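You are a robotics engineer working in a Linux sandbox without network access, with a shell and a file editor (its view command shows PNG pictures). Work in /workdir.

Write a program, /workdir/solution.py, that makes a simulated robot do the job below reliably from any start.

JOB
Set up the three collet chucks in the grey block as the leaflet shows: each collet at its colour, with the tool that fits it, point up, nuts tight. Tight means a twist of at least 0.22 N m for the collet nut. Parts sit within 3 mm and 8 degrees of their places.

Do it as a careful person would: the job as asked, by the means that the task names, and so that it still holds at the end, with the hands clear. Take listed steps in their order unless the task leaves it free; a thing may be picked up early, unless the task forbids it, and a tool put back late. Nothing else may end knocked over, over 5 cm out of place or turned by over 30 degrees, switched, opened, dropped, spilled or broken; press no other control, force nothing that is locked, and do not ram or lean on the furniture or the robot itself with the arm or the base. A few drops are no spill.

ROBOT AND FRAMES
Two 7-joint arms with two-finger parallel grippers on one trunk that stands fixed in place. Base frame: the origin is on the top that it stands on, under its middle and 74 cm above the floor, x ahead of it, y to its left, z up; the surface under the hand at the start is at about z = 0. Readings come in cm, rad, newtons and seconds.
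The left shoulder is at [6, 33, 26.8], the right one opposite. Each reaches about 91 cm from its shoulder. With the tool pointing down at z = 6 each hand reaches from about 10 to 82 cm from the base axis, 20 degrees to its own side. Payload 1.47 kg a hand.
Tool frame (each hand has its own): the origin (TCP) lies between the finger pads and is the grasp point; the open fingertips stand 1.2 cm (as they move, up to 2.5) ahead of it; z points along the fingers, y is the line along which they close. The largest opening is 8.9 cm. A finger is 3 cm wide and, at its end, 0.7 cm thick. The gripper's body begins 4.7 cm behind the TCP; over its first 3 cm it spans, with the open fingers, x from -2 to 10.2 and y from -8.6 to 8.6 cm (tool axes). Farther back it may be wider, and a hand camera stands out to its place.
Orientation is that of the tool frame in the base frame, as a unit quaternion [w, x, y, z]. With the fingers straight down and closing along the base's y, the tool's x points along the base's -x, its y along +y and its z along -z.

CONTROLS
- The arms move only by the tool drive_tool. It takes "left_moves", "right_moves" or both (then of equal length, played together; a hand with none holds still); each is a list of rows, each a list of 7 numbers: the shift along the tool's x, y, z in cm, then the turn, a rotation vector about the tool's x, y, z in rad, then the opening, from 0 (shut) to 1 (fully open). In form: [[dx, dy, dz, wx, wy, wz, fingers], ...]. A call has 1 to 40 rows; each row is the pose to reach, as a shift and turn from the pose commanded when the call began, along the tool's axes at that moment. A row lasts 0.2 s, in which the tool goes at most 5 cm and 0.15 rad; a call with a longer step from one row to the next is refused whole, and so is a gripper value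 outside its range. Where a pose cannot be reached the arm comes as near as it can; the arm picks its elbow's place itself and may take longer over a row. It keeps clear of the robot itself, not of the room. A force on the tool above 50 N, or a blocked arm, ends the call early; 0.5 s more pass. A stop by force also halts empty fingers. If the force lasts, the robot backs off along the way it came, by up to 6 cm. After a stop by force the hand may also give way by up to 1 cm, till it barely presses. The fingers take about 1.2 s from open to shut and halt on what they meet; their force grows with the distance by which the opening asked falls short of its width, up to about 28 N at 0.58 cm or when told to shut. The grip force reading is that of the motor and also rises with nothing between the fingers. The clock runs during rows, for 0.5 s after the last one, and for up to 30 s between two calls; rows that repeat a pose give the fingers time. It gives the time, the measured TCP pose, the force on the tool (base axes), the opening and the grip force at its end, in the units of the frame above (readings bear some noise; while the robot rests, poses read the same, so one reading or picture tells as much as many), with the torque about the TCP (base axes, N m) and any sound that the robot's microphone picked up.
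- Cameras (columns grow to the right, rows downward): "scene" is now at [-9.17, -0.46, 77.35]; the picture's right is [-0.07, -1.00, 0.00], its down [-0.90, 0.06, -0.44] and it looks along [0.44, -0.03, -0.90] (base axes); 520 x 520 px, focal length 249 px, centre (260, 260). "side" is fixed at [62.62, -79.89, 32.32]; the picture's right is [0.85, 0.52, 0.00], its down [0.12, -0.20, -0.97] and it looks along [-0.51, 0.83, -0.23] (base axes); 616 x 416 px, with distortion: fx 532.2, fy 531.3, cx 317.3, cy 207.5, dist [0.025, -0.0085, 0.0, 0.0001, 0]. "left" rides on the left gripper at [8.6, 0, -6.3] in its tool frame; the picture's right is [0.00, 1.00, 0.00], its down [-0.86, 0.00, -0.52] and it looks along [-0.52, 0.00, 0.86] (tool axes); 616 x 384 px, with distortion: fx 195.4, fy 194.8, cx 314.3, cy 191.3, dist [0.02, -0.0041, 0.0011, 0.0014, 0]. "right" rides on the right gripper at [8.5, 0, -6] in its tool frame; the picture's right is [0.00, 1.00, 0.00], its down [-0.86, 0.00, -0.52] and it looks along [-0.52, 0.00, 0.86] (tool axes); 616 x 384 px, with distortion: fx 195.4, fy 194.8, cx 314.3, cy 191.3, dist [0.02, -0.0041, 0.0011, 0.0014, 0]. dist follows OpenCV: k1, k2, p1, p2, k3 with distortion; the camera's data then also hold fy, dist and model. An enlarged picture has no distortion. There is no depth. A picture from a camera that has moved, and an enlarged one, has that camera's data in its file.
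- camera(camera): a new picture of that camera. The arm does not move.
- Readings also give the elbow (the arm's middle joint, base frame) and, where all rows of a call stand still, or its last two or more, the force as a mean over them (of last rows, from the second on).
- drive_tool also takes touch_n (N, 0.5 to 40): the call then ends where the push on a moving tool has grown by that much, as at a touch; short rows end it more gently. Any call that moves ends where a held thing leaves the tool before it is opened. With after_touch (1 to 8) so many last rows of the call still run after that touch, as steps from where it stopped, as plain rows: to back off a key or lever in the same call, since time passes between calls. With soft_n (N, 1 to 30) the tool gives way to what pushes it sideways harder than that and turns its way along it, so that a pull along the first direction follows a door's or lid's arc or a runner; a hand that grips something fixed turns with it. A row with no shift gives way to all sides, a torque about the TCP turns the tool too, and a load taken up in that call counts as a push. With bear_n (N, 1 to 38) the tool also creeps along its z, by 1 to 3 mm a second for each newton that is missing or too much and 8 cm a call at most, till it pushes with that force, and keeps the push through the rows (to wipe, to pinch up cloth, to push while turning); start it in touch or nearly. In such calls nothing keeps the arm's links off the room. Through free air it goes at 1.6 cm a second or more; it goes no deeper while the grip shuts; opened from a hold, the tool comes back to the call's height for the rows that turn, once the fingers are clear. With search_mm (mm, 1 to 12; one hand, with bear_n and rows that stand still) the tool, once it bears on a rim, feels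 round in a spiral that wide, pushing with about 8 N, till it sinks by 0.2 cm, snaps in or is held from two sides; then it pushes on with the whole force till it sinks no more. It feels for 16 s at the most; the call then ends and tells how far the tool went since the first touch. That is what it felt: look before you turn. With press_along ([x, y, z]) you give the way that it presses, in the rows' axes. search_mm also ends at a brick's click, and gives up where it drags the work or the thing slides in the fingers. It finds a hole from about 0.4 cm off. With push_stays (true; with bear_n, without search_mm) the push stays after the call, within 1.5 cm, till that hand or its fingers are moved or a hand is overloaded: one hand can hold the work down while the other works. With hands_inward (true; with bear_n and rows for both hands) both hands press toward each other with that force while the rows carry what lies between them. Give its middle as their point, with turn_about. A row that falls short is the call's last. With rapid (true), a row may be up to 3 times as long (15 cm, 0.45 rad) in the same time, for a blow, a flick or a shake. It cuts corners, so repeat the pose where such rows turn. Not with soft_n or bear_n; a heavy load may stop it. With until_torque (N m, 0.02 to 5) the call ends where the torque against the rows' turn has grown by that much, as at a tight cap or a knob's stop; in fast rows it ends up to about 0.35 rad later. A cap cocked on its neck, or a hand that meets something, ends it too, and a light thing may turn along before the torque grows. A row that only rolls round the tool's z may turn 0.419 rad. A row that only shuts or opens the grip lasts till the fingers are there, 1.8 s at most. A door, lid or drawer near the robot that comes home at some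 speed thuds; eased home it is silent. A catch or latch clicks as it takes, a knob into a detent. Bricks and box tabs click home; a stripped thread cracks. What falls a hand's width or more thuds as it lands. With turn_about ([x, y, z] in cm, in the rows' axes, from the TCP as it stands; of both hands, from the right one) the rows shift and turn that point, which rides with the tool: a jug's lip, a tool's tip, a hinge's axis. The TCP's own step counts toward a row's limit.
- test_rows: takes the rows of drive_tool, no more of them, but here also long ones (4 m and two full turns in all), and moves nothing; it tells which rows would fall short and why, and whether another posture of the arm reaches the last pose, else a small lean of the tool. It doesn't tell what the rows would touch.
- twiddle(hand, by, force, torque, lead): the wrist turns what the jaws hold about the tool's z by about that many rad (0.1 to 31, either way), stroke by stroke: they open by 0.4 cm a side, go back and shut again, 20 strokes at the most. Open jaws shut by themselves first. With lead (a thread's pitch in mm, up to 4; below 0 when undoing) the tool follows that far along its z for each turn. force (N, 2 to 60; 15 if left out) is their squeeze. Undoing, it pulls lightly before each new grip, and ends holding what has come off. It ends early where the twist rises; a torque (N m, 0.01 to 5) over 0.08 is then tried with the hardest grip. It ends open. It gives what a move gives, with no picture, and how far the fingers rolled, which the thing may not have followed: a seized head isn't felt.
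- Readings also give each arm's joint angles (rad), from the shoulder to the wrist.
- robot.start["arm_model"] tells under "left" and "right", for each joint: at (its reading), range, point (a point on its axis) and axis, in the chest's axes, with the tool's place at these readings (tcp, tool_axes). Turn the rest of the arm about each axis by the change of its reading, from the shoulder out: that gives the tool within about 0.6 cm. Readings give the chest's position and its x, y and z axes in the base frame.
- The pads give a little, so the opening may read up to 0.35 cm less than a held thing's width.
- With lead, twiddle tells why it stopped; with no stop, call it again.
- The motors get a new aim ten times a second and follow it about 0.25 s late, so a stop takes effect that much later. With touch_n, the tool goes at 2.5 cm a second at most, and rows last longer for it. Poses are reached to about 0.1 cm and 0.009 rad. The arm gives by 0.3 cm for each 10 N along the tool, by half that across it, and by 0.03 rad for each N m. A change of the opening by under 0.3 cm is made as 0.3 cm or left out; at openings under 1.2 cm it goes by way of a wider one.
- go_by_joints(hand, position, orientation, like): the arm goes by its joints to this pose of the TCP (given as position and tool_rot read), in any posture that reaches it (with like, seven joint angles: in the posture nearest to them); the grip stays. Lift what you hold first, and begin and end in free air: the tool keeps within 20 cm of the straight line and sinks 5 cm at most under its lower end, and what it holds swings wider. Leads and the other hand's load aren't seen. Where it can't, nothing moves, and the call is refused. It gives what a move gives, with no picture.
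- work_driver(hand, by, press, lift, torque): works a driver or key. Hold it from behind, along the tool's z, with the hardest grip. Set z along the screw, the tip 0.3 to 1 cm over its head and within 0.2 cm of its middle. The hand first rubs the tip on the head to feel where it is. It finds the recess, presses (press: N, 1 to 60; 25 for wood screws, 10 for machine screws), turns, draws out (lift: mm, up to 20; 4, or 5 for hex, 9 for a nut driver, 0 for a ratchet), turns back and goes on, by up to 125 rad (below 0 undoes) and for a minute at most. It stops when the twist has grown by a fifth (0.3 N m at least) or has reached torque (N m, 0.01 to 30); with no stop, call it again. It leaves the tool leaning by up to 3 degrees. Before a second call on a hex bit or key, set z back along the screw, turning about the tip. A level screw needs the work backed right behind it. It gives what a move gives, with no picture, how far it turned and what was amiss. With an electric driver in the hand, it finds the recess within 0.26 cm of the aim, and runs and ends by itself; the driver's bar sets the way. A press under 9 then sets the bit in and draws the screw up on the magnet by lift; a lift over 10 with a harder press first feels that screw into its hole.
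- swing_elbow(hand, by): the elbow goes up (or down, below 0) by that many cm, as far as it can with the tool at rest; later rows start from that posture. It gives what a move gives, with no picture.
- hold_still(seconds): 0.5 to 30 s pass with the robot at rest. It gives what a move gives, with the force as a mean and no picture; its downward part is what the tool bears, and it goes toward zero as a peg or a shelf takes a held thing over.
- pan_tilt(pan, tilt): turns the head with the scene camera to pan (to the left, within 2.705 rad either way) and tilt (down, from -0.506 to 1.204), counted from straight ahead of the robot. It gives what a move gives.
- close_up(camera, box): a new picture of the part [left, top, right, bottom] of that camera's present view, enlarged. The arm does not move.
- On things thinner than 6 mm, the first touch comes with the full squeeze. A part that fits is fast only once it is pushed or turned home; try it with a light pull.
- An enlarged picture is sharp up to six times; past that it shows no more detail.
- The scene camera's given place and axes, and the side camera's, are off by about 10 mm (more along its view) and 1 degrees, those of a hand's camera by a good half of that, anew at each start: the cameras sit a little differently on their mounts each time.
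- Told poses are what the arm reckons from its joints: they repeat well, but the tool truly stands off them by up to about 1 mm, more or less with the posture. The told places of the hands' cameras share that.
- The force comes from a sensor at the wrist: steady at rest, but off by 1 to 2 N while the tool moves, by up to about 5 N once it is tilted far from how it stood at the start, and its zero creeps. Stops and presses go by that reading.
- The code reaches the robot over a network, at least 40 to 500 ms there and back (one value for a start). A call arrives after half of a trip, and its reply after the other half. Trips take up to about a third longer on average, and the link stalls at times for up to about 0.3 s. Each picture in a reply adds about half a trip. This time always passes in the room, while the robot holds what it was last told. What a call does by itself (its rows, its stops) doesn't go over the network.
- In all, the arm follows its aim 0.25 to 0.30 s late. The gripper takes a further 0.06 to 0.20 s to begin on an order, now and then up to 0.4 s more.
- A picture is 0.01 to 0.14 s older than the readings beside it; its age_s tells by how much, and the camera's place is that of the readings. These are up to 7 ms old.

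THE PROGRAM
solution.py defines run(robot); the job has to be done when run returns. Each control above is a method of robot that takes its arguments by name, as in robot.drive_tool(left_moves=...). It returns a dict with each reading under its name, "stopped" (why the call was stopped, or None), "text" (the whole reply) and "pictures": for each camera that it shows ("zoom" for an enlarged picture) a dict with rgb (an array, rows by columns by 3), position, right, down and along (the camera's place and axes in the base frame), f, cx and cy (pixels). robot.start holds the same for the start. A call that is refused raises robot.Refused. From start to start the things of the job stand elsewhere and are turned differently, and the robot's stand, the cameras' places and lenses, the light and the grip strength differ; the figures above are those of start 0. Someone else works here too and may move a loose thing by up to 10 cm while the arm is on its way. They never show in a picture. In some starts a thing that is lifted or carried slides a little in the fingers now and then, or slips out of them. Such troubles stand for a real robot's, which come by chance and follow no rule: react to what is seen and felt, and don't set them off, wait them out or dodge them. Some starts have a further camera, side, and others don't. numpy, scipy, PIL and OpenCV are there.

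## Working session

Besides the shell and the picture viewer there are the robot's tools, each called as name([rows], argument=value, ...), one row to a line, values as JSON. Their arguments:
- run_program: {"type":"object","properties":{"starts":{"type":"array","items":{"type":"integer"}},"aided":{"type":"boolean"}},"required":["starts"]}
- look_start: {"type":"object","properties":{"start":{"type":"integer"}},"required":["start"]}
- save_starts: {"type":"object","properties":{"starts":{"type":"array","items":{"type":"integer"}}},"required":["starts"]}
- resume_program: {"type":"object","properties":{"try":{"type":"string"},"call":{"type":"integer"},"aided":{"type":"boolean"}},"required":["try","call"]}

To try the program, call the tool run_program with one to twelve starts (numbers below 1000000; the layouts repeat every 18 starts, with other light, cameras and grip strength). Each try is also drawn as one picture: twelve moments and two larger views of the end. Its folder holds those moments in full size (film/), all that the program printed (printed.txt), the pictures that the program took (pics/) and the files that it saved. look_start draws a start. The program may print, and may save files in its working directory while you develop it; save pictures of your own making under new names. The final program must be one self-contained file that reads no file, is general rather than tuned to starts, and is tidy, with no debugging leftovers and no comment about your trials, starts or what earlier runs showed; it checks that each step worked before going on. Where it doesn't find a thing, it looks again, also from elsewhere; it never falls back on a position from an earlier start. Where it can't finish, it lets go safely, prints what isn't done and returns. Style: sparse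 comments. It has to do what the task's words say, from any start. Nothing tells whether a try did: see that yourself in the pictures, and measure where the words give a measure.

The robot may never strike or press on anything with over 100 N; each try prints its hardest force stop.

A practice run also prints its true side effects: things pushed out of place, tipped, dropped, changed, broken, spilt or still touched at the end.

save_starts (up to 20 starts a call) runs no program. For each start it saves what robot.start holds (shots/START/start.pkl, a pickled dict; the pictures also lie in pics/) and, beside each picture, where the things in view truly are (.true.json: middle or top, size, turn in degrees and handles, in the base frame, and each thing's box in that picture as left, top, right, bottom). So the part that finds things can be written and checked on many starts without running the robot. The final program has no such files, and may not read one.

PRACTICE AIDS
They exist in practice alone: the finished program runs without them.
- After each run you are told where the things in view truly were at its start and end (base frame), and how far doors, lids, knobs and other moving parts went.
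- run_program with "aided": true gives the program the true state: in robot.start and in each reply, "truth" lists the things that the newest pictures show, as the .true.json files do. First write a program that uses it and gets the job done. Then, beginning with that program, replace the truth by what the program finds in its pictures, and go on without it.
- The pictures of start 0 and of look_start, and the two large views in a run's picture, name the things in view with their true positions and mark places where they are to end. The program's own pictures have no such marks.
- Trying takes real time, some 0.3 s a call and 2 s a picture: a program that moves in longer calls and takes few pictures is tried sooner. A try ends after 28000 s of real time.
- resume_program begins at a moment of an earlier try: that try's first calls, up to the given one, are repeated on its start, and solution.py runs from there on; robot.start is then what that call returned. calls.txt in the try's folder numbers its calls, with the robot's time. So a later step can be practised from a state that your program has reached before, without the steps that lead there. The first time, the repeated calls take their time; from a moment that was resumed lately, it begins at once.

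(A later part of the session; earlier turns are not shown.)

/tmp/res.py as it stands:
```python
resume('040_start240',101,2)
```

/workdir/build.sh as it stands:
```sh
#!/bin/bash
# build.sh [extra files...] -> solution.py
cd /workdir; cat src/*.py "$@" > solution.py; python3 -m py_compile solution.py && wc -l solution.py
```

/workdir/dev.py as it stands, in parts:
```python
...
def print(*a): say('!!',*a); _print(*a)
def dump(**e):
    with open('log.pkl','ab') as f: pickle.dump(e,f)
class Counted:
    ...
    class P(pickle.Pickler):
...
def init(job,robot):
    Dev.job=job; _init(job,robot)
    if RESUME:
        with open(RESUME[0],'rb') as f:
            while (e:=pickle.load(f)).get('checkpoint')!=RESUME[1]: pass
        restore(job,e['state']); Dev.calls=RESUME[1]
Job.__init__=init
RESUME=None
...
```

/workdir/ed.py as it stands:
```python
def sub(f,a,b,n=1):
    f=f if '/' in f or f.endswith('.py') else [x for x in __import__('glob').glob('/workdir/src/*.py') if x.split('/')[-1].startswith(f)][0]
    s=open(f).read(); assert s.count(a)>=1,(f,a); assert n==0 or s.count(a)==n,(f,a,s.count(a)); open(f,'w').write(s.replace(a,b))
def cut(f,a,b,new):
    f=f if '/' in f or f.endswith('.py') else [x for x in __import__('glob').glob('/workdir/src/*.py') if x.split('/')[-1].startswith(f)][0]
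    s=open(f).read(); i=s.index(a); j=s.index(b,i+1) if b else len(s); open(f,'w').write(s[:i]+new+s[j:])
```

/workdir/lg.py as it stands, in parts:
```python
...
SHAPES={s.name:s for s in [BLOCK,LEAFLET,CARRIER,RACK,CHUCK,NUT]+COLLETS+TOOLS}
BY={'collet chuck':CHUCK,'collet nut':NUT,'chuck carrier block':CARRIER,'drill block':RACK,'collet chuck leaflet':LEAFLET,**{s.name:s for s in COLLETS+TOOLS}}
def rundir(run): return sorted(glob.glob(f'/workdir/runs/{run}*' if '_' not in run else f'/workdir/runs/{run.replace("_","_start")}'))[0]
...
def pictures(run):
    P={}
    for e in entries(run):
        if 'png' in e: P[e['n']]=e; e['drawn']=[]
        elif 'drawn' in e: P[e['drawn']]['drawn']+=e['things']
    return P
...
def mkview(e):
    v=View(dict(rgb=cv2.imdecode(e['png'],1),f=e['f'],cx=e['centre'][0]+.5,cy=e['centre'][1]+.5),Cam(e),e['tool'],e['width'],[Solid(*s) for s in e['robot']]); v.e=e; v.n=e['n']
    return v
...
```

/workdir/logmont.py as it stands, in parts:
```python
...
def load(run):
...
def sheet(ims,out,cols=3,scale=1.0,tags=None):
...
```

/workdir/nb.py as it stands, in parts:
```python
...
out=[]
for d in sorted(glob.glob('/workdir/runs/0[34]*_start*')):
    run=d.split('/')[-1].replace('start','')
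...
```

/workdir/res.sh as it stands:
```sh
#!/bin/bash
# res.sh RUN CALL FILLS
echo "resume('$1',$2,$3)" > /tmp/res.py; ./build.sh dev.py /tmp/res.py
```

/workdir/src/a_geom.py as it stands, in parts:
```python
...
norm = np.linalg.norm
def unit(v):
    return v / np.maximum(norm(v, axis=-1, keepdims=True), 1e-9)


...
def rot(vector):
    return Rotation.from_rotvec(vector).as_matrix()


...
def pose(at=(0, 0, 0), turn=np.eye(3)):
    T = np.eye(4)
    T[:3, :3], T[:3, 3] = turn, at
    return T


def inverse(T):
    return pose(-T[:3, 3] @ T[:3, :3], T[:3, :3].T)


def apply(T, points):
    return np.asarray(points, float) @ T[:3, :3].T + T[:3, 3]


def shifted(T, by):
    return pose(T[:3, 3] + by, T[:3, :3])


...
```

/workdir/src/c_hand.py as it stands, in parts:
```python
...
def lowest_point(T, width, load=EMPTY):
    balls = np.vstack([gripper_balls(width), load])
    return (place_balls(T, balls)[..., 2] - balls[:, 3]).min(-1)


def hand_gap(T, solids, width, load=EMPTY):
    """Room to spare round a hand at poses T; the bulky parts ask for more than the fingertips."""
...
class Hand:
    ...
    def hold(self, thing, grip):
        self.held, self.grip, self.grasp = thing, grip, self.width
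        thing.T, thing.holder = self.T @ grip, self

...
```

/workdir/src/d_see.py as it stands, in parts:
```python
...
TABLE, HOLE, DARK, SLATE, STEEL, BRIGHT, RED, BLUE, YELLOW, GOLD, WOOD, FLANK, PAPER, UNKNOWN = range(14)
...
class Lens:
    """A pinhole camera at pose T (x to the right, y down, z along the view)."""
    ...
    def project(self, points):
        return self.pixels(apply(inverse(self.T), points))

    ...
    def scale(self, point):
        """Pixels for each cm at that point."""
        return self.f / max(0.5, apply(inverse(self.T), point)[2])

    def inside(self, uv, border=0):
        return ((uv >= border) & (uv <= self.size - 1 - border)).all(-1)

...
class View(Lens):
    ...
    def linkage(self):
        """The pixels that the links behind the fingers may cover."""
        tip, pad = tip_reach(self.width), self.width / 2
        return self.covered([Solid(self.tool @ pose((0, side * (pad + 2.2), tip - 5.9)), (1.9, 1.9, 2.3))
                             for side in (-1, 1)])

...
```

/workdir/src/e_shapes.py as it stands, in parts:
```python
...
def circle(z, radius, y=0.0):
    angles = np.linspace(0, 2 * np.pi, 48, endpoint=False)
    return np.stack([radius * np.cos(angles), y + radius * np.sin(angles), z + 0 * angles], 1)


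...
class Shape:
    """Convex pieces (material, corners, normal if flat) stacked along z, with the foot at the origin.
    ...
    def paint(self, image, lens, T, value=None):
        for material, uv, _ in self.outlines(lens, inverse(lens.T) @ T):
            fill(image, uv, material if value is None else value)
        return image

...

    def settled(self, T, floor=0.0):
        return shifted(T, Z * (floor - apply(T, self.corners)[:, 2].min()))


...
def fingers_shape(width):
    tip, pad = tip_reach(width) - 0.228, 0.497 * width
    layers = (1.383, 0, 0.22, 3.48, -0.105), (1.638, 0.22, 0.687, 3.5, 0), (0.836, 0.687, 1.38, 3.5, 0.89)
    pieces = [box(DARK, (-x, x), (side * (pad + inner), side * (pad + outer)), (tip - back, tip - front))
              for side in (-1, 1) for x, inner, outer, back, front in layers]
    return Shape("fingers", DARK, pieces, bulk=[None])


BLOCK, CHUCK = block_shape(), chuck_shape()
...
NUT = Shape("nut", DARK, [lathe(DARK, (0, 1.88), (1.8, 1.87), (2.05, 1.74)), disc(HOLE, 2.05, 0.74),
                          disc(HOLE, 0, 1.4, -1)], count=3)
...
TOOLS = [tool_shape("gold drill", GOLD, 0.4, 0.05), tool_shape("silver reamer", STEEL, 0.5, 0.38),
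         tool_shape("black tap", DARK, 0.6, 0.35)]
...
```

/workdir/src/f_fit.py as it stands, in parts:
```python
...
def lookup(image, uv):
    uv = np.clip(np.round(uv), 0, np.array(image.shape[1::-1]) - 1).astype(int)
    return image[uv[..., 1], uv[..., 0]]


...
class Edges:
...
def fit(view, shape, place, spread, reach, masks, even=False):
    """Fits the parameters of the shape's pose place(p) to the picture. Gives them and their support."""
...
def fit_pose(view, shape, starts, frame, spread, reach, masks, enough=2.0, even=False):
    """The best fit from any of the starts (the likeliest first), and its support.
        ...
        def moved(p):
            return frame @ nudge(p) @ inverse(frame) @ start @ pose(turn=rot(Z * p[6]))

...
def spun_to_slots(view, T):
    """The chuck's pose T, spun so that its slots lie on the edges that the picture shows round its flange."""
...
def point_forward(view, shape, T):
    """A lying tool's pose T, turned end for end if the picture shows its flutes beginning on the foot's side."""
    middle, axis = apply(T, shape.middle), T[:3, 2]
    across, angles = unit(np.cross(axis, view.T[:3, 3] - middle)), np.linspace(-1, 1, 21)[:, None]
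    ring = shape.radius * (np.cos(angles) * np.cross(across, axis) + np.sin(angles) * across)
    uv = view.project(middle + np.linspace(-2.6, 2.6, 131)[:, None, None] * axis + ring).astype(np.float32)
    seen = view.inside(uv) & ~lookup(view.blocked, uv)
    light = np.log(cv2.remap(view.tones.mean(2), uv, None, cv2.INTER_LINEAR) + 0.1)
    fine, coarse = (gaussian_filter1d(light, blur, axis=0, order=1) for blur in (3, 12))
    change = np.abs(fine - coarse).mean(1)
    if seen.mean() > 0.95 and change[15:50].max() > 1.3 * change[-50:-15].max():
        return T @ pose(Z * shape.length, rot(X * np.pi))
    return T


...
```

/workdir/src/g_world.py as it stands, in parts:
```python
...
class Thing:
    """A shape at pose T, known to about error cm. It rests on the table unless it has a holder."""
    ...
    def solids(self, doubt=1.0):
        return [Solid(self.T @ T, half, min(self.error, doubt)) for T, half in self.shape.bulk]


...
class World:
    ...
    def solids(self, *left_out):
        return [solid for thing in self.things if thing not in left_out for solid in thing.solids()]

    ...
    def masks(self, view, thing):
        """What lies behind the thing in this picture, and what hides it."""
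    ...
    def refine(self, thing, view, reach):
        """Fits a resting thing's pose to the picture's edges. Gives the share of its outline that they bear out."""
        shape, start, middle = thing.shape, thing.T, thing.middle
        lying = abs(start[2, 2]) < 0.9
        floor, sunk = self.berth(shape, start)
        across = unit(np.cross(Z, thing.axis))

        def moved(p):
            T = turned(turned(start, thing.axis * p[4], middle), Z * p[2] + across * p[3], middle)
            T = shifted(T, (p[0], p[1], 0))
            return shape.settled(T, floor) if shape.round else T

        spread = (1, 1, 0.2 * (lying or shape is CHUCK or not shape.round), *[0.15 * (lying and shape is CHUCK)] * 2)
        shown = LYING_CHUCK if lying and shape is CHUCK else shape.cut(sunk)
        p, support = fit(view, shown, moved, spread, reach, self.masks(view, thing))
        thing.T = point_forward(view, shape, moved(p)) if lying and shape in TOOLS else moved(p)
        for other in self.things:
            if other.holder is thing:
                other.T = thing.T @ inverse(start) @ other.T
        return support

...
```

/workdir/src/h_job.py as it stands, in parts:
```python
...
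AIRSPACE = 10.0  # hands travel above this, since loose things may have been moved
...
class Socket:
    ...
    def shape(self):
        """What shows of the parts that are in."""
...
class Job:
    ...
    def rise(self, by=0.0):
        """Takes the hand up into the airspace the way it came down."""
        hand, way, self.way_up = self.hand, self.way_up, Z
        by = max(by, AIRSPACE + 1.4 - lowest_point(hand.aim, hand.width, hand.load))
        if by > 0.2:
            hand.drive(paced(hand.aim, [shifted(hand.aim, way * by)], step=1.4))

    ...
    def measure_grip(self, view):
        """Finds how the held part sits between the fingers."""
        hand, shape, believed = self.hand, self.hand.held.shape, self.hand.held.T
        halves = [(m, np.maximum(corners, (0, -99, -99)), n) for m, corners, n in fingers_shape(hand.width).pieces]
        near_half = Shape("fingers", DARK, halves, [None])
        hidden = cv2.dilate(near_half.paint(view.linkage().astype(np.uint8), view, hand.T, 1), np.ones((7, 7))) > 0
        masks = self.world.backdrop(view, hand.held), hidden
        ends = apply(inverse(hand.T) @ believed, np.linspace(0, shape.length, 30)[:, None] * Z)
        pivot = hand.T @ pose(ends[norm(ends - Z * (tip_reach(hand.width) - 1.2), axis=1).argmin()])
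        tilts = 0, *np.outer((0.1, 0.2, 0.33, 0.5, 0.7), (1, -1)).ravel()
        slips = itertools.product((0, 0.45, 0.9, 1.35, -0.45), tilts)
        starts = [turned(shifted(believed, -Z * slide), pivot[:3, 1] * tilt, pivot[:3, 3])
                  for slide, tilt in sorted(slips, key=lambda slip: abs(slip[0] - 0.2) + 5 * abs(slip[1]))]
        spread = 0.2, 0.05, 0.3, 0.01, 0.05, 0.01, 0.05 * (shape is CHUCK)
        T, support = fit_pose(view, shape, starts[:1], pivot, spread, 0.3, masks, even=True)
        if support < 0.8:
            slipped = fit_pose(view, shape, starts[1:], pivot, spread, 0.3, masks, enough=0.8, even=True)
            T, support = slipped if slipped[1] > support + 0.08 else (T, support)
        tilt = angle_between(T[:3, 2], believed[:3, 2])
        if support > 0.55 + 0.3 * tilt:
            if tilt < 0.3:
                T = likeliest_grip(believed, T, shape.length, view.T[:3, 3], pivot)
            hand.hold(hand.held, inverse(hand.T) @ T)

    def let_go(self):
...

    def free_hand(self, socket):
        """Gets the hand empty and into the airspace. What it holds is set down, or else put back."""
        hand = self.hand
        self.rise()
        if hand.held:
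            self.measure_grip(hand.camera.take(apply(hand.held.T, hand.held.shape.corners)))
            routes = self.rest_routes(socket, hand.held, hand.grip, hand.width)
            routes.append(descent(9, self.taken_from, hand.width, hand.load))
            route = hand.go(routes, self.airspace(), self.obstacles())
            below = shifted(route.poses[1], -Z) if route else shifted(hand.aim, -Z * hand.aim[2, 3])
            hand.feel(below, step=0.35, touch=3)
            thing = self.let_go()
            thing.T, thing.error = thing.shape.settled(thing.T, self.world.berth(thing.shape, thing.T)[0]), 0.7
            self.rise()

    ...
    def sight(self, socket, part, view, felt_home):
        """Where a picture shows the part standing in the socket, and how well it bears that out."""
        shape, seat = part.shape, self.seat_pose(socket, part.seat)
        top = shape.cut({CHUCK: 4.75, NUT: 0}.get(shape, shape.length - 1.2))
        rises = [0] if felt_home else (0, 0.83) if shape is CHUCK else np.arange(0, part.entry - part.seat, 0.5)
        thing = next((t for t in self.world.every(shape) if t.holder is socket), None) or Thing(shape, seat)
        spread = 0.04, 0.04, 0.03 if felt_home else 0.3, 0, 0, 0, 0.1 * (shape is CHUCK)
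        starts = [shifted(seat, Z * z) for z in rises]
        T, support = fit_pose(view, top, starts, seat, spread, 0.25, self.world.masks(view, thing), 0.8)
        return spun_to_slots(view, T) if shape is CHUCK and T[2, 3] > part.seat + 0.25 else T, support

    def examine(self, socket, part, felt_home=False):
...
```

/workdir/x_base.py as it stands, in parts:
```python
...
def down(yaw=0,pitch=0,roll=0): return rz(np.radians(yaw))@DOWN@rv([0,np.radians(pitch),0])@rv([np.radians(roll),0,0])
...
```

```bash
cd /workdir; cat > nb2.py <<'E'
from lg import *
D=pickle.load(open('/tmp/nb.pkl','rb')); R=[]
for run,n,e,T,tilt in D:
    e['n']=n; v=mkview(e)
    if e['tag'].startswith('examine') or T[2,3]>8: pass
    else:
        w=World(); t=Thing(NUT,T); w.things=[t]
        if abs(T[2,2])>.9: w.refine(t,v,0.2); T=t.T
    eye=apply(inverse(T),v.T[:3,3]); z=NUT.length*(eye[2]>1)
    facing_=abs(unit(eye-z*Z)[2]); light=np.log(cv2.GaussianBlur(v.tones.mean(2),(0,0),0.8)+0.03)
    uv=v.project(apply(T,[circle(z,r) for r in(0.95,1.2,1.58)])).astype('f4')
    L=cv2.remap(light,uv,None,cv2.INTER_LINEAR)
    d=np.abs(L[:2]-L[2])
    R.append((run,n,tilt,T[2,3]>8,v.scale(T[:3,3]),facing_,np.median(d),np.median(L[2]-L[1]),np.percentile(d,35),np.median(L[2])))
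pickle.dump(R,open('/tmp/nb2.pkl','wb'))
for name,f in dict(up=lambda r:r[2]<10,inv=lambda r:r[2]>170 and not r[3],invsock=lambda r:r[2]>170 and r[3]).items():
    for lo,hi in (0,10),(10,20),(20,200):
        A=np.array([r[4:] for r in R if f(r) and lo<r[4]<=hi])
        if len(A): print(name,lo,len(A),[np.percentile(A[:,k],[0,5,50,95,100]) for k in (2,3)])
for r in R:
    if 10<r[2]<170 or r[2]>170 and not r[3]: print(r[:4],np.array(r[4:]))
E
python3 nb2.py
```

```text
up 0 116 [array([0.01, 0.02, 0.05, 0.35, 0.62]), array([-0.21, -0.03,  0.  ,  0.26,  0.44])]
up 10 140 [array([0.  , 0.01, 0.03, 0.11, 0.27]), array([-0.03, -0.02,  0.  ,  0.04,  0.15])]
up 20 25 [array([0.  , 0.01, 0.05, 0.12, 0.14]), array([-0.06, -0.04, -0.  ,  0.05,  0.09])]
inv 0 4 [array([0.21, 0.21, 0.27, 0.64, 0.7 ]), array([0.25, 0.25, 0.32, 0.78, 0.85])]
inv 10 5 [array([0.78, 0.83, 1.19, 1.61, 1.62]), array([0.71, 0.75, 0.98, 1.48, 1.52])]
inv 20 7 [array([0.66, 0.96, 1.7 , 1.92, 1.92]), array([0.65, 0.88, 1.5 , 1.82, 1.89])]
invsock 10 1 [array([0.03, 0.03, 0.03, 0.03, 0.03]), array([0., 0., 0., 0., 0.])]
invsock 20 195 [array([0.45, 0.79, 1.18, 1.76, 2.18]), array([-0.02,  0.47,  1.01,  1.67,  2.05])]
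('032_115', 104, 90, np.False_) [ 8.71  0.23  0.22  0.18  0.15 -1.42]
('032_115', 105, 90, np.False_) [15.51  0.02  0.12  0.08  0.08 -0.99]
('032_115', 106, 90, np.False_) [ 9.97  0.03  0.06  0.05  0.05 -0.84]
('032_115', 107, 90, np.False_) [13.9   0.27  1.43  1.2   1.18 -1.6 ]
('032_115', 122, 90, np.False_) [16.27  0.09  0.77  0.53  0.59 -1.12]
('032_115', 123, 90, np.False_) [ 9.99  0.34  0.11  0.07  0.05 -1.47]
('032_115', 124, 90, np.False_) [15.48  0.02  0.15  0.12  0.08 -1.  ]
('032_115', 126, 90, np.False_) [16.23  0.4   0.67  0.57  0.41 -1.9 ]
('032_115', 127, 90, np.False_) [48.67  0.34  0.62  0.5   0.31 -1.78]
('043_401', 61, 180, np.False_) [13.92  0.72  1.62  1.52  1.11 -0.76]
('043_401', 73, 180, np.False_) [20.49  0.8   1.66  1.55  1.22 -0.87]
('043_401', 74, 180, np.False_) [54.95  0.45  1.92  1.89  1.8  -0.96]
('043_401', 76, 180, np.False_) [ 9.16  0.98  0.21  0.25  0.12 -0.61]
('043_401', 77, 180, np.False_) [15.55  0.92  1.19  0.93  0.82 -1.2 ]
('043_401', 78, 180, np.False_) [48.75  0.77  1.69  1.5   1.47 -1.2 ]
('043_401', 78, 180, np.False_) [48.76  0.77  1.7   1.49  1.48 -1.2 ]
('043_401', 79, 180, np.False_) [ 9.51  0.98  0.24  0.25  0.13 -0.8 ]
('043_401', 80, 180, np.False_) [15.53  0.92  1.57  1.3   1.04 -1.2 ]
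('043_401', 81, 180, np.False_) [48.69  0.77  1.79  1.65  1.63 -1.02]
('043_404', 107, 180, np.False_) [ 9.6   0.98  0.3   0.39  0.1  -0.65]
('043_404', 108, 180, np.False_) [15.53  0.92  0.78  0.71  0.63 -1.43]
('043_404', 109, 180, np.False_) [49.1   0.77  0.66  0.65  0.51 -2.05]
('043_409', 67, 180, np.False_) [ 8.89  0.94  0.7   0.85  0.46 -0.98]
('043_409', 68, 180, np.False_) [14.76  0.86  1.01  0.98  0.54 -1.26]
('043_409', 69, 180, np.False_) [49.44  0.63  1.92  1.42  1.5  -0.95]
```

```bash
cd /workdir; python3 - <<'E'
from lg import *
D=pickle.load(open('/tmp/nb.pkl','rb')); ims=[];tags=[]
for run,n,e,T,tilt in D:
    if 10<tilt<170:
        e['n']=n; v=mkview(e); c=v.project(apply(T,NUT.middle)); s=v.scale(T[:3,3])*3.5
        im=cv2.getRectSubPix((255*(v.rgb/255)**.6).astype('u1'),(int(2*s),int(2*s)),tuple(map(float,c))); im=cv2.resize(im,(300,300),interpolation=cv2.INTER_CUBIC)
        for z,col in((0,(255,0,0)),(2.05,(0,255,0))):
            for u in (v.project(apply(T,circle(z,1.58)))-c)*150/s+150: cv2.circle(im,tuple(u.astype(int).tolist()),1,col,-1)
        ims.append(im); tags.append(f'{run} {n}')
sheet(ims,'/workdir/v/a.png',5,1,tags)
E
```

```text
(no output)
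```

View /workdir/v/a.png

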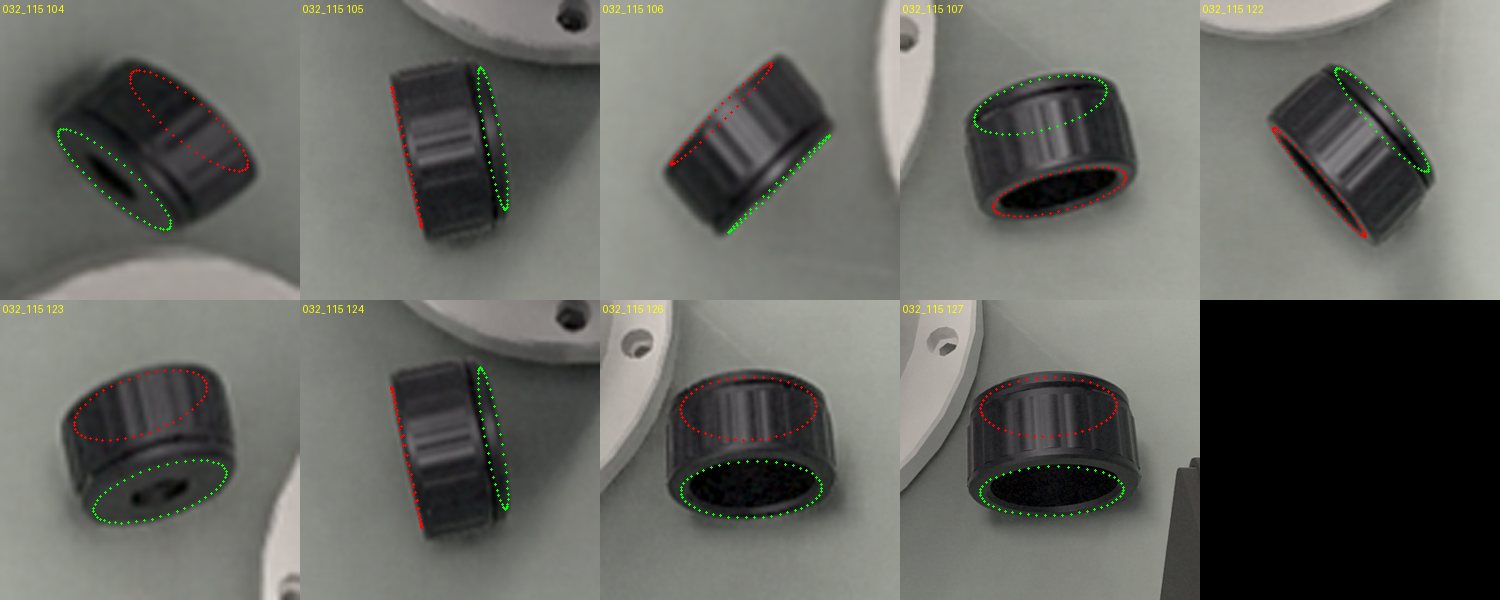

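```bash
cd /workdir; python3 - <<'E'
from ed import *
sub('f','''        return T @ pose(Z * shape.length, rot(X * np.pi))
    return T
''','''        return shape.end_for_end(T)
    return T


def hollow_end_down(view, T, hidden):
    """A nut's pose T, turned end for end if the picture shows a hollow top or a flat foot."""
    eye = apply(inverse(T), view.T[:3, 3])
    level = NUT.length * (eye[2] > NUT.length / 2)
    uv = view.project(apply(T, [circle(level, radius) for radius in (0.95, 1.2, 1.58)])).astype(np.float32)
    seen = (view.inside(uv) & ~lookup(hidden | view.blocked, uv)).all(0)
    if seen.mean() < 0.5 or view.scale(T[:3, 3]) < 12 or abs(unit(eye - level * Z)[2]) < 0.25:
        return T
    light = np.log(cv2.remap(cv2.GaussianBlur(view.tones.mean(2), (0, 0), 0.8), uv, None, cv2.INTER_LINEAR) + 0.03)
    hollow = np.median(np.abs(light[:2] - light[2])[:, seen]) > 0.35
    return NUT.end_for_end(T) if hollow == (level > 0) else T
''')
sub('e','''    def settled(self, T, floor=0.0):
''','''    def end_for_end(self, T):
        return T @ pose(Z * self.length, rot(X * np.pi))

    def settled(self, T, floor=0.0):
''')
sub('g','''        p, support = fit(view, shown, moved, spread, reach, self.masks(view, thing))
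        thing.T = point_forward(view, shape, moved(p)) if lying and shape in TOOLS else moved(p)
''','''        masks = self.masks(view, thing)
        p, support = fit(view, shown, moved, spread, reach, masks)
        thing.T = moved(p)
        if lying and shape in TOOLS:
            thing.T = point_forward(view, shape, thing.T)
        if shape is NUT and support > 0.4:
            thing.T = hollow_end_down(view, thing.T, masks[1])
''')
sub('h','''            hand.hold(hand.held, inverse(hand.T) @ T)
''','''            hand.hold(hand.held, inverse(hand.T) @ (hollow_end_down(view, T, hidden) if shape is NUT else T))
''')
sub('h','''        starts = [shifted(seat, Z * z) for z in rises]
        T, support = fit_pose(view, top, starts, seat, spread, 0.25, self.world.masks(view, thing), 0.8)
        return spun_to_slots(view, T) if shape is CHUCK and T[2, 3] > part.seat + 0.25 else T, support
''','''        masks = self.world.masks(view, thing)
        T, support = fit_pose(view, top, [shifted(seat, Z * z) for z in rises], seat, spread, 0.25, masks, 0.8)
        if T[2, 3] > part.seat + 0.25 and shape in (CHUCK, NUT):
            T = spun_to_slots(view, T) if shape is CHUCK else hollow_end_down(view, T, masks[1])
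        return T, support
''')
E
grep -n "T\[2, 3\]" src/h_job.py
```

```text
540:                self.rise(part.entry + 3 - hand.held.T[2, 3])
548:            return hand.held.T[2, 3] - part.seat
551:            return shifted(T, Z * (hand.aim[2, 3] - T[2, 3] + rise))
574:        if T[2, 3] > part.seat + 0.25 and shape in (CHUCK, NUT):
586:                if support > 0.6 and T[2, 3] < part.seat + 0.25:
601:        if T[2, 3] > part.seat + 0.25:
673:                    socket.tight = T is not None and T[2, 3] < NUT_TIGHT + 0.3
```

```bash
cd /workdir; python3 - <<'E'
from ed import *
sub('h','''        """Takes the hand up into the airspace the way it came down."""
        hand, way, self.way_up = self.hand, self.way_up, Z
        by = max(by, AIRSPACE + 1.4 - lowest_point(hand.aim, hand.width, hand.load))
''','''        """Takes the hand up the way it came down, into the airspace and clear of what reaches into that."""
        hand, way, self.way_up = self.hand, self.way_up, Z
        heights = max(by, AIRSPACE + 1.4 - lowest_point(hand.aim, hand.width, hand.load)) + np.arange(8)
        ends = np.array([shifted(hand.aim, way * height) for height in heights])
        by = heights[np.argmax(hand_gap(ends, self.world.solids(hand.held), hand.width, hand.load) > 0.5)]
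''')
E
cat > nb3.py <<'E'
from lg import *
import collections
C=collections.Counter(); bad=[]
for d in sorted(glob.glob('/workdir/runs/0[34]*_start*')):
    run=d.split('/')[-1].replace('start','')
    try: P=pictures(run)
    except Exception as e: continue
    for n,e in P.items():
        if not e.get('truth') or not e['tag'].startswith(('insert','free_hand','pick')): continue
        Ts=[T for s,T in e['drawn'] if s=='nut']
        if not Ts: continue
        T=Ts[0] if not e['tag'].startswith('pick') else Ts[-1]; m=apply(T,NUT.middle)
        c=[t for t in e['truth'] if t['name']=='collet nut' and norm(t['centre']-m)<1.5]
        if not c or 45<c[0]['tilt']<135: continue
        v=mkview(e); hidden=np.zeros_like(v.blocked)
        if not e['tag'].startswith('pick'):
            halves = [(m, np.maximum(corners, (0, -99, -99)), n) for m, corners, n in fingers_shape(v.width).pieces]
            hidden = cv2.dilate(Shape("fingers", DARK, halves, [None]).paint(v.linkage().astype(np.uint8), v, v.tool, 1), np.ones((7, 7))) > 0
        U=hollow_end_down(v,T,hidden); tr=c[0]['tilt']<45
        k=(e['tag'].split()[0],'true up' if tr else 'true inv','was ok' if (T[2,2]>0)==tr else 'was wrong','now ok' if (U[2,2]>0)==tr else 'now wrong'); C[k]+=1
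        if k[3]=='now wrong': bad.append((run,n,k[0]))
for k in sorted(C): print(k,C[k])
print(bad[:30])
E
python3 nb3.py
```

```text
('free_hand', 'true inv', 'was ok', 'now ok') 1
('free_hand', 'true up', 'was ok', 'now ok') 3
('insert', 'true inv', 'was wrong', 'now ok') 53
('insert', 'true inv', 'was wrong', 'now wrong') 14
('insert', 'true up', 'was ok', 'now ok') 154
('pick', 'true inv', 'was ok', 'now ok') 3
('pick', 'true inv', 'was wrong', 'now ok') 8
('pick', 'true up', 'was ok', 'now ok') 965
('pick', 'true up', 'was ok', 'now wrong') 4
[('031_102', 58, 'pick'), ('031_102', 68, 'pick'), ('031_110', 26, 'pick'), ('040_245', 35, 'pick'), ('043_404', 78, 'insert'), ('043_404', 118, 'insert'), ('043_404', 130, 'insert'), ('043_404', 158, 'insert'), ('043_404', 174, 'insert'), ('043_404', 182, 'insert'), ('043_404', 204, 'insert'), ('043_404', 209, 'insert'), ('043_404', 226, 'insert'), ('043_409', 70, 'insert'), ('043_409', 74, 'insert'), ('043_409', 86, 'insert'), ('043_409', 93, 'insert'), ('043_409', 109, 'insert')]
```

```bash
cd /workdir; python3 lg.py 031_102:58,68 031_110:26 040_245:35 043_404:78 043_409:70 cols=3 gamma=0.6
```

```text
(no output)
```

View /workdir/v/a.png

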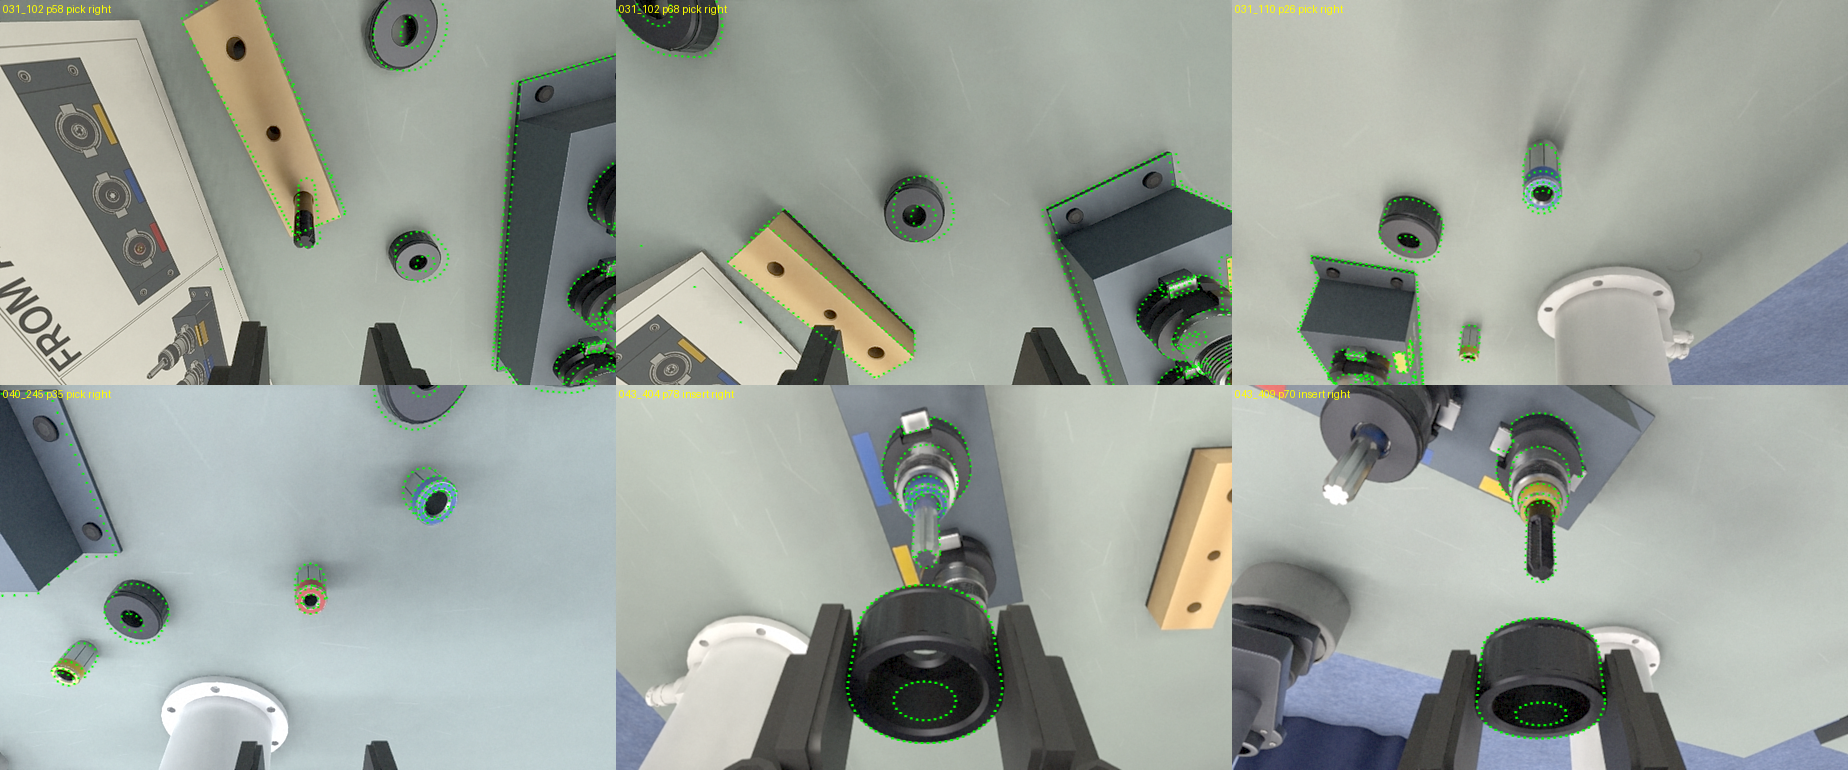

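```bash
cd /workdir; cat > nb4.py <<'E'
from lg import *
import collections
C=collections.defaultdict(list)
for d in sorted(glob.glob('/workdir/runs/0[34]*_start*')):
    run=d.split('/')[-1].replace('start','')
    try: P=pictures(run)
    except Exception as e: continue
    for n,e in P.items():
        if not e.get('truth') or not e['tag'].startswith(('insert','free_hand','pick')): continue
        Ts=[T for s,T in e['drawn'] if s=='nut']
        if len(Ts)!=1 and e['tag'].startswith('pick') or not Ts: continue
        T=Ts[0]; m=apply(T,NUT.middle)
        c=[t for t in e['truth'] if t['name']=='collet nut' and norm(t['centre']-m)<1.5]
        if not c or 45<c[0]['tilt']<135 or Lens(e['T'],e['f'],e['centre'],(616,384)).scale(m)<25: continue
        v=mkview(e)
        eye=apply(inverse(T),v.T[:3,3]); z=NUT.length*(eye[2]>1)
        uv=v.project(apply(T,[circle(z,r) for r in(0.95,1.2,1.58,0.5)])).astype('f4')
        L=cv2.remap(cv2.GaussianBlur(v.tones.mean(2),(0,0),0.8),uv,None,cv2.INTER_LINEAR)
        row=[]
        for o in (.03,.01):
            l=np.log(L+o); row+=[np.median(np.abs(l[:2]-l[2]))]
        C[e['tag'].split()[0],c[0]['tilt']<45].append(row+[np.median(L[2]),np.median(np.abs(l[3]-l[0]))])
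for k in sorted(C): print(k,len(C[k]),*[np.percentile(a,[0,5,50,95,100]) for a in np.array(C[k]).T])
E
python3 nb4.py
```

```text
('free_hand', False) 1 [1.92 1.92 1.92 1.92 1.92] [2.25 2.25 2.25 2.25 2.25] [0.47 0.47 0.47 0.47 0.47] [0.32 0.32 0.32 0.32 0.32]
('free_hand', True) 3 [0.09 0.09 0.1  0.11 0.11] [0.1  0.1  0.1  0.12 0.12] [0.15 0.15 0.16 0.36 0.39] [0.24 0.25 0.32 2.1  2.29]
('insert', False) 67 [0.27 0.39 1.23 1.78 2.27] [0.33 0.54 1.54 2.16 2.65] [0.06 0.07 0.17 0.35 0.54] [0.22 0.25 0.4  0.62 0.79]
('insert', True) 153 [0.03 0.04 0.07 0.13 0.23] [0.03 0.04 0.08 0.14 0.25] [0.05 0.09 0.26 0.56 0.76] [0.14 0.25 1.09 2.21 3.  ]
('pick', False) 4 [0.66 0.83 1.85 1.92 1.92] [0.87 1.07 2.26 2.34 2.34] [0.1  0.13 0.34 0.35 0.36] [0.2  0.2  0.26 0.42 0.44]
('pick', True) 167 [0.02 0.03 0.06 0.12 0.21] [0.02 0.03 0.06 0.14 0.26] [0.06 0.1  0.28 0.59 0.76] [0.43 0.75 2.08 3.01 3.5 ]
```

```bash
cd /workdir; python3 - <<'E'
from ed import *
sub('f','''uv, None, cv2.INTER_LINEAR) + 0.03)
    hollow = np.median(np.abs(light[:2] - light[2])[:, seen]) > 0.35
    return NUT.end_for_end(T) if hollow == (level > 0) else T
''','''uv, None, cv2.INTER_LINEAR) + 0.01)
    contrast = np.median(np.abs(light[:2] - light[2])[:, seen])
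    return NUT.end_for_end(T) if (contrast > 0.42 if level else contrast < 0.22) else T
''')
sub('f','if seen.mean() < 0.5 or view.scale','if seen.mean() < 0.35 or view.scale')
sub('dev.py',"""            while (e:=pickle.load(f)).get('checkpoint')!=RESUME[1]: pass
""","""            while (e:=pickle.load(f)).get('checkpoint',e.get('calls'))!=RESUME[1]: pass
""")
E
python3 nb3.py; grep -n "=====" runs/043_start404/say.txt | tail -8; grep -c REFUSED runs/043_start404/say.txt; sed -n 291p runs/043_start404/calls.txt; ./res.sh 043_start404 291 9
```

```text
('free_hand', 'true inv', 'was ok', 'now ok') 1
('free_hand', 'true up', 'was ok', 'now ok') 3
('insert', 'true inv', 'was wrong', 'now ok') 59
('insert', 'true inv', 'was wrong', 'now wrong') 8
('insert', 'true up', 'was ok', 'now ok') 154
('pick', 'true inv', 'was ok', 'now ok') 3
('pick', 'true inv', 'was wrong', 'now ok') 8
('pick', 'true up', 'was ok', 'now ok') 965
('pick', 'true up', 'was ok', 'now wrong') 4
[('031_102', 58, 'pick'), ('031_102', 68, 'pick'), ('031_110', 26, 'pick'), ('040_245', 35, 'pick'), ('043_404', 118, 'insert'), ('043_404', 158, 'insert'), ('043_404', 174, 'insert'), ('043_404', 182, 'insert'), ('043_404', 204, 'insert'), ('043_404', 209, 'insert'), ('043_404', 226, 'insert'), ('043_409', 86, 'insert')]
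133:[240 p56 544s] ===== fill red 3
155:[282 p64 617s] ===== tighten red 4
161:[291 p66 723s] ===== fill blue 3
295:[484 p103 1523s] ===== fill yellow 3
380:[619 p129 1826s] ===== fill blue 3
476:[770 p157 2240s] ===== fill yellow 3
556:[906 p181 2477s] ===== fill blue 3
648:[1050 p208 2808s] ===== fill yellow 3
0
291 765.8 s close_up
2303 solution.py
```

resume_program(try="043_start404", call=291, aided=true)

```text
start 404: the program ran to its end; ended at 1428 s after 214 calls; force stops 0; side effects: none; picture: runs/044_start404/film.png
truly, at the start (base frame, cm): collet chuck middle [37.3, 25.8, 4.8], turned 168.0 degrees; red collet middle [35.2, -32.2, 1.7], turned -137.0 degrees; gold drill middle [44.5, -28.1, 4.9], turned -102.0 degrees; collet chuck middle [35.4, 17.1, 4.8], turned -130.0 degrees; blue collet middle [18.1, -45.6, 1.7], turned -76.0 degrees; silver reamer middle [43.5, -32.8, 4.9], turned -102.0 degrees; collet chuck middle [24.9, 5.1, 5.4], turned -95.0 degrees; yellow collet middle [17.4, -28.6, 1.7], turned 61.0 degrees; black tap middle [45.5, -23.4, 4.9], turned -102.0 degrees; collet nut middle [34.5, -21.3, 1.0], turned 95.0 degrees; collet nut middle [28.5, -39.0, 1.0], turned 122.0 degrees; collet nut middle [37.5, -53.5, 1.0], turned -64.0 degrees; chuck carrier block middle [25.5, 11.9, 2.7], turned -95.0 degrees; collet chuck leaflet middle [60.2, -19.0, 13.3], turned -91.0 degrees; drill block middle [44.5, -28.1, 1.5], turned -102.0 degrees
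truly, at the end (base frame, cm): collet chuck middle [27.0, -15.0, 5.4], turned 88.0 degrees; red collet middle [27.0, -7.5, 9.5], turned -107.0 degrees; gold drill middle [27.0, -7.4, 11.0], turned -63.0 degrees; collet chuck middle [27.0, -22.5, 5.4], turned -92.0 degrees; blue collet middle [27.0, -15.1, 9.5], turned -2.0 degrees; silver reamer middle [27.0, -15.1, 11.0], turned -66.0 degrees; collet chuck middle [27.0, -7.5, 5.4], turned 88.0 degrees; yellow collet middle [27.0, -22.4, 9.5], turned 62.0 degrees; black tap middle [27.0, -22.4, 11.0], turned -110.0 degrees; collet nut middle [27.0, -22.4, 10.6], turned -55.0 degrees; collet nut middle [27.0, -15.0, 10.6], turned 71.0 degrees; collet nut middle [27.0, -7.5, 10.6], turned -3.0 degrees
blue: a part has been moved
blue: the nut slipped out of the fingers
blue: the nut is not in its place
blue: a part has been moved
blue: the nut is not where it was
blue: a part has been moved
blue: a part has been moved
yellow: the nut has to be taken anew for the yellow place
blue: a part has been moved
blue: the nut has to be taken anew for the blue place
All three chucks are set up.
```

```bash
cd /workdir; grep -vE " fit |mount" runs/044_start404/say.txt | cut -c1-170
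```

```text
[293 p-1 628s] go look right [ 30.2 -14.8  45.6] yaw -150 pitch 0 cost 1.6
[295 p0 630s]  refine grey block sup 0.57 [ 27.33 -14.91  -0.  ] 
[295 p0 630s] observe eye [ 37. -10.  51.] missing []
[295 p0 630s] ===== tighten red 4
[297 p0 634s] go twist right [27.  -7.5 13. ] yaw 75 pitch 0 cost 0.0
[301 p1 656s] STOPPED twiddle the twist at the wrist rose to the torque asked for 8.88 5.63
[301 p1 656s] twiddle [26.99, -7.48, 12.96] 2.431 44] fingers rolled: 0.017 strokes: 2 stopped: the twist at the wrist rose to the torque asked for
[304 p2 659s]  SIGHT False nut sup 0.72 dz 0.08 
[304 p2 659s] ===== fill blue 3
[306 p2 662s] go approach right [ 41.4 -20.4   2.9] yaw 120 pitch 0 cost 0.1
[308 p3 664s]  refine grey block sup 0.63 [ 27.43 -15.43  -0.  ] 
[308 p3 665s] observe eye [ 46. -28.  21.] missing []
[308 p3 665s] !! blue: a part has been moved
[308 p3 666s] go approach right FAILED
[310 p3 673s] go approach left FAILED
[316 p3 678s] go approach right [ 28.3 -39.2   3.2] yaw -0 pitch 15 cost 0.8
[318 p4 680s] observe eye [ 22. -39.  23.] missing []
[320 p5 684s]  refine nut sup 0.93 [ 27.75 -39.22   0.  ] 
[325 p5 694s] STOPPED drive_tool stopped in row 9 (right hand): the held thing left the tool; the commanded pose is now the measured one 8.88 0.0
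[325 p5 694s] ['heard: thud']
[326 p5 695s] !! blue: the nut slipped out of the fingers
[330 p6 700s]  SIGHT False nut sup 0.31 dz 0.47 true-est [-0.08  7.5  -0.95] tilt 0/0.0
[333 p6 705s] go look right [ 29.7 -10.5  22.6] yaw -120 pitch -15 cost 0.5
[335 p7 707s]  SIGHT False nut sup 0.21 dz 0.90 true-est [ 0.05  7.5  -1.38] tilt 0/0.0
[337 p7 709s] go look right [ 24.4 -10.4  22.6] yaw -60 pitch -15 cost 0.5
[338 p8 710s]  SIGHT False nut sup 0.26 dz 0.87 true-est [-0.03  7.52 -1.36] tilt 0/0.0
[340 p8 712s] go look right [17.2 -9.3 25.4] yaw -30 pitch -30 cost 1.4
[341 p9 713s]  SIGHT False nut sup 0.26 dz 2.90 true-est [-0.01  7.51 -3.39] tilt 0/0.0
[341 p9 713s] !! blue: the nut is not in its place
[341 p9 714s] go approach right FAILED
[344 p9 721s] go approach left FAILED
[350 p9 734s] go approach right [ 40.8 -18.9   3. ] yaw 105 pitch 60 cost 2.6
[352 p10 738s] observe eye [ 41. -18.  26.] missing ['nut']
[354 p11 742s]  refine nut sup 0.54 [ 41.18 -20.18   0.  ] true-est [-0.08  0.08 -0.02] tilt 180/0.0
[354 p11 742s] !! blue: a part has been moved
[357 p11 747s] go approach right [ 41.2 -20.2   2.9] yaw 135 pitch 0 cost 0.1
[359 p12 749s]  refine grey block sup 0.77 [ 27.56 -15.03  -0.  ] 
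[359 p12 750s] observe eye [ 47. -26.  21.] missing ['nut']
[361 p13 755s]  refine nut sup 0.38 [ 41.2  -20.05   0.  ] true-est [-0.1  -0.05 -0.03] tilt 180/0.0
[361 p13 755s]  refine nut sup 0.37 [ 41.19 -20.05   0.  ] true-est [-0.09 -0.05 -0.03] tilt 180/0.0
[361 p13 755s] !! blue: the nut is not where it was
[364 p13 759s] go look right [ 39.2 -19.6  29.5] yaw 150 pitch 0 cost 0.8
[366 p14 761s]  refine grey block sup 0.68 [ 27.47 -15.07  -0.  ] 
[366 p14 765s] observe eye [ 46. -24.  35.] missing []
[369 p14 773s] go approach right [ 41.2 -20.1   2.9] yaw -30 pitch 0 cost 0.1
[371 p15 776s] observe eye [ 34. -16.  21.] missing []
[371 p15 776s] !! blue: a part has been moved
[371 p15 777s] go approach right FAILED
[374 p15 783s] go approach left FAILED
[378 p15 789s] go approach right [ 43.7 -21.9   2.9] yaw 150 pitch 0 cost 0.1
[380 p16 794s] observe eye [ 51. -26.  21.] missing []
[380 p16 794s] !! blue: a part has been moved
[380 p16 794s] ===== fill yellow 3
[380 p16 795s] go approach right FAILED
[383 p16 802s] go approach left FAILED
[385 p16 804s] go approach right FAILED
[387 p16 806s] go approach left FAILED
[393 p16 816s] go approach right [ 40.7 -19.6   3.4] yaw -60 pitch -30 cost 3.5
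[395 p17 818s] observe eye [ 36. -11.  17.] missing []
[397 p18 822s]  refine nut sup 0.71 [ 41.04 -19.94   2.05] true-est [ 0.06 -0.16 -0.02] tilt 180/180.0
[400 p18 832s] go insert right FAILED
[400 p18 832s] !! yellow: the nut has to be taken anew for the yellow place
[401 p19 834s]  GRIP prior true-est [-0.13 -0.04  0.07] tilt 180/179.9 | post true-est [-0.11 -0.04  0.06] tilt 180/179.9
[403 p19 841s] go free_hand right [ 32.  -46.4   2.7] yaw -90 pitch 60 cost 4.6
[404 p19 849s]  feel False tcp [ 32.04 -46.35   2.63] foot [ 32.03 -45.01   2.03] F [0.8, 0.5, 0.2] w 3.75
[406 p19 853s] go approach right FAILED
[408 p19 856s] go approach left FAILED
[412 p19 861s] go approach right [ 32.  -42.3   3.1] yaw -90 pitch -30 cost 2.3
[414 p20 863s] observe eye [ 32. -32.  16.] missing []
[416 p21 867s]  refine nut sup 0.78 [ 32.61 -45.01   1.88] true-est [-0.02 -0.01  0.02] tilt 90/89.8
[421 p21 879s] go insert right [ 27.6 -23.6  13.8] yaw -61 pitch 60 cost 0.0
[422 p22 881s]  GRIP prior true-est [-0.04  0.07  0.03] tilt 0/0.3 | post true-est [-0.06  0.07  0.02] tilt 0/0.3
[423 p22 889s]  feel False tcp [ 27.45 -23.53  12.82] foot [ 26.93 -22.41  10.12] F [0.5, 1.1, -0.4] w 3.75
[426 p23 893s]  SIGHT True nut sup 0.88 dz 0.02 true-est [ 0.12 -0.11 -0.01] tilt 0/0.0
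[426 p23 893s] ===== tighten yellow 4
[428 p23 896s] go twist right [ 26.9 -22.4  13. ] yaw -15 pitch 0 cost 0.0
[432 p24 973s] twiddle [27.06, -22.43, 12.68] 2.505 44] fingers rolled: 17.977 strokes: 6
[433 p24 1003s] STOPPED twiddle the twist at the wrist rose to the torque asked for 8.88 5.73
[433 p24 1003s] twiddle [27.06, -22.45, 12.68] 0.934 44] fingers rolled: 0.96 strokes: 3 stopped: the twist at the wrist rose to the torque asked for
[436 p25 1006s]  SIGHT False nut sup 0.78 dz 0.07 true-est [-0.07  0.11 -0.07] tilt 1/0.0
[436 p25 1006s] ===== fill blue 3
[436 p25 1007s] go approach right FAILED
[438 p25 1011s] go approach left FAILED
[443 p25 1020s] go approach right [ 43.9 -21.9   3.4] yaw -30 pitch -30 cost 3.5
[445 p26 1022s] observe eye [ 35. -17.  17.] missing []
[447 p27 1027s]  refine nut sup 0.18 [ 44.08 -21.84   2.05] true-est [-1.08  0.24 -0.02] tilt 180/180.0
[447 p27 1027s]  refine nut sup 0.68 [ 42.87 -21.45   2.05] true-est [ 0.13 -0.15 -0.02] tilt 180/180.0
[447 p27 1027s] !! blue: a part has been moved
[448 p27 1030s] go approach right FAILED
[451 p27 1036s] go approach left FAILED
[457 p27 1045s] go approach right [ 42.5 -21.    3.4] yaw -45 pitch -30 cost 2.9
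[459 p28 1047s] observe eye [ 35. -14.  17.] missing []
[461 p29 1051s]  refine nut sup 0.75 [ 42.86 -21.43   2.05] true-est [ 0.14 -0.17 -0.02] tilt 180/180.0
[464 p29 1059s] go insert right FAILED
[464 p29 1059s] !! blue: the nut has to be taken anew for the blue place
[465 p30 1062s]  GRIP prior true-est [-0.13 -0.09  0.12] tilt 180/179.9 | post true-est [-0.11 -0.09  0.12] tilt 180/179.9
[467 p30 1069s] go free_hand right [40.   1.7  2.7] yaw -90 pitch 60 cost 4.9
[468 p30 1077s]  feel False tcp [40.11  1.69  2.6 ] foot [40.11  2.97  2.07] F [1.8, 0.8, 0.3] w 3.75
[476 p30 1090s] go approach right [40.1  5.2  3.3] yaw 90 pitch 15 cost 2.2
[478 p31 1092s] observe eye [40. -1. 23.] missing []
[480 p32 1096s]  refine nut sup 0.67 [39.57  2.85  1.88] true-est [0.02 0.13 0.01] tilt 90/89.7
[485 p32 1109s] go insert right [ 28.3 -15.4  13.3] yaw 164 pitch -75 cost 0.0
[486 p33 1110s]  GRIP prior true-est [-0.13 -0.04 -0.02] tilt 0/0.3 | post true-est [-0.09 -0.04 -0.01] tilt 0/0.3
[487 p33 1118s]  feel False tcp [ 28.33 -15.39  12.19] foot [ 26.98 -15.    10.  ] F [-1.0, -0.3, -1.0] w 3.73
[490 p34 1123s]  SIGHT True nut sup 0.71 dz -0.02 true-est [0.06 0.04 0.03] tilt 0/0.0
[490 p34 1123s] ===== tighten blue 4
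[494 p34 1127s] go twist right [ 27.  -15.1  13. ] yaw -150 pitch 0 cost 0.0
[498 p35 1233s] STOPPED twiddle the twist at the wrist rose to the torque asked for 8.88 5.73
[498 p35 1233s] twiddle [27.03, -15.01, 12.66] 2.101 44] fingers rolled: 18.117 strokes: 8 stopped: the twist at the wrist rose to the torque asked for
[501 p36 1237s]  SIGHT False nut sup 0.64 dz -0.01 true-est [0.01 0.09 0.02] tilt 0/0.0
[503 p36 1241s] !! All three chucks are set up.
[503 p36 1241s] end
```

```bash
cd /workdir; python3 lg.py 044_404:3,10,11,12,13,14,15,16,26 cols=3 gamma=0.6
```

```text
(no output)
```

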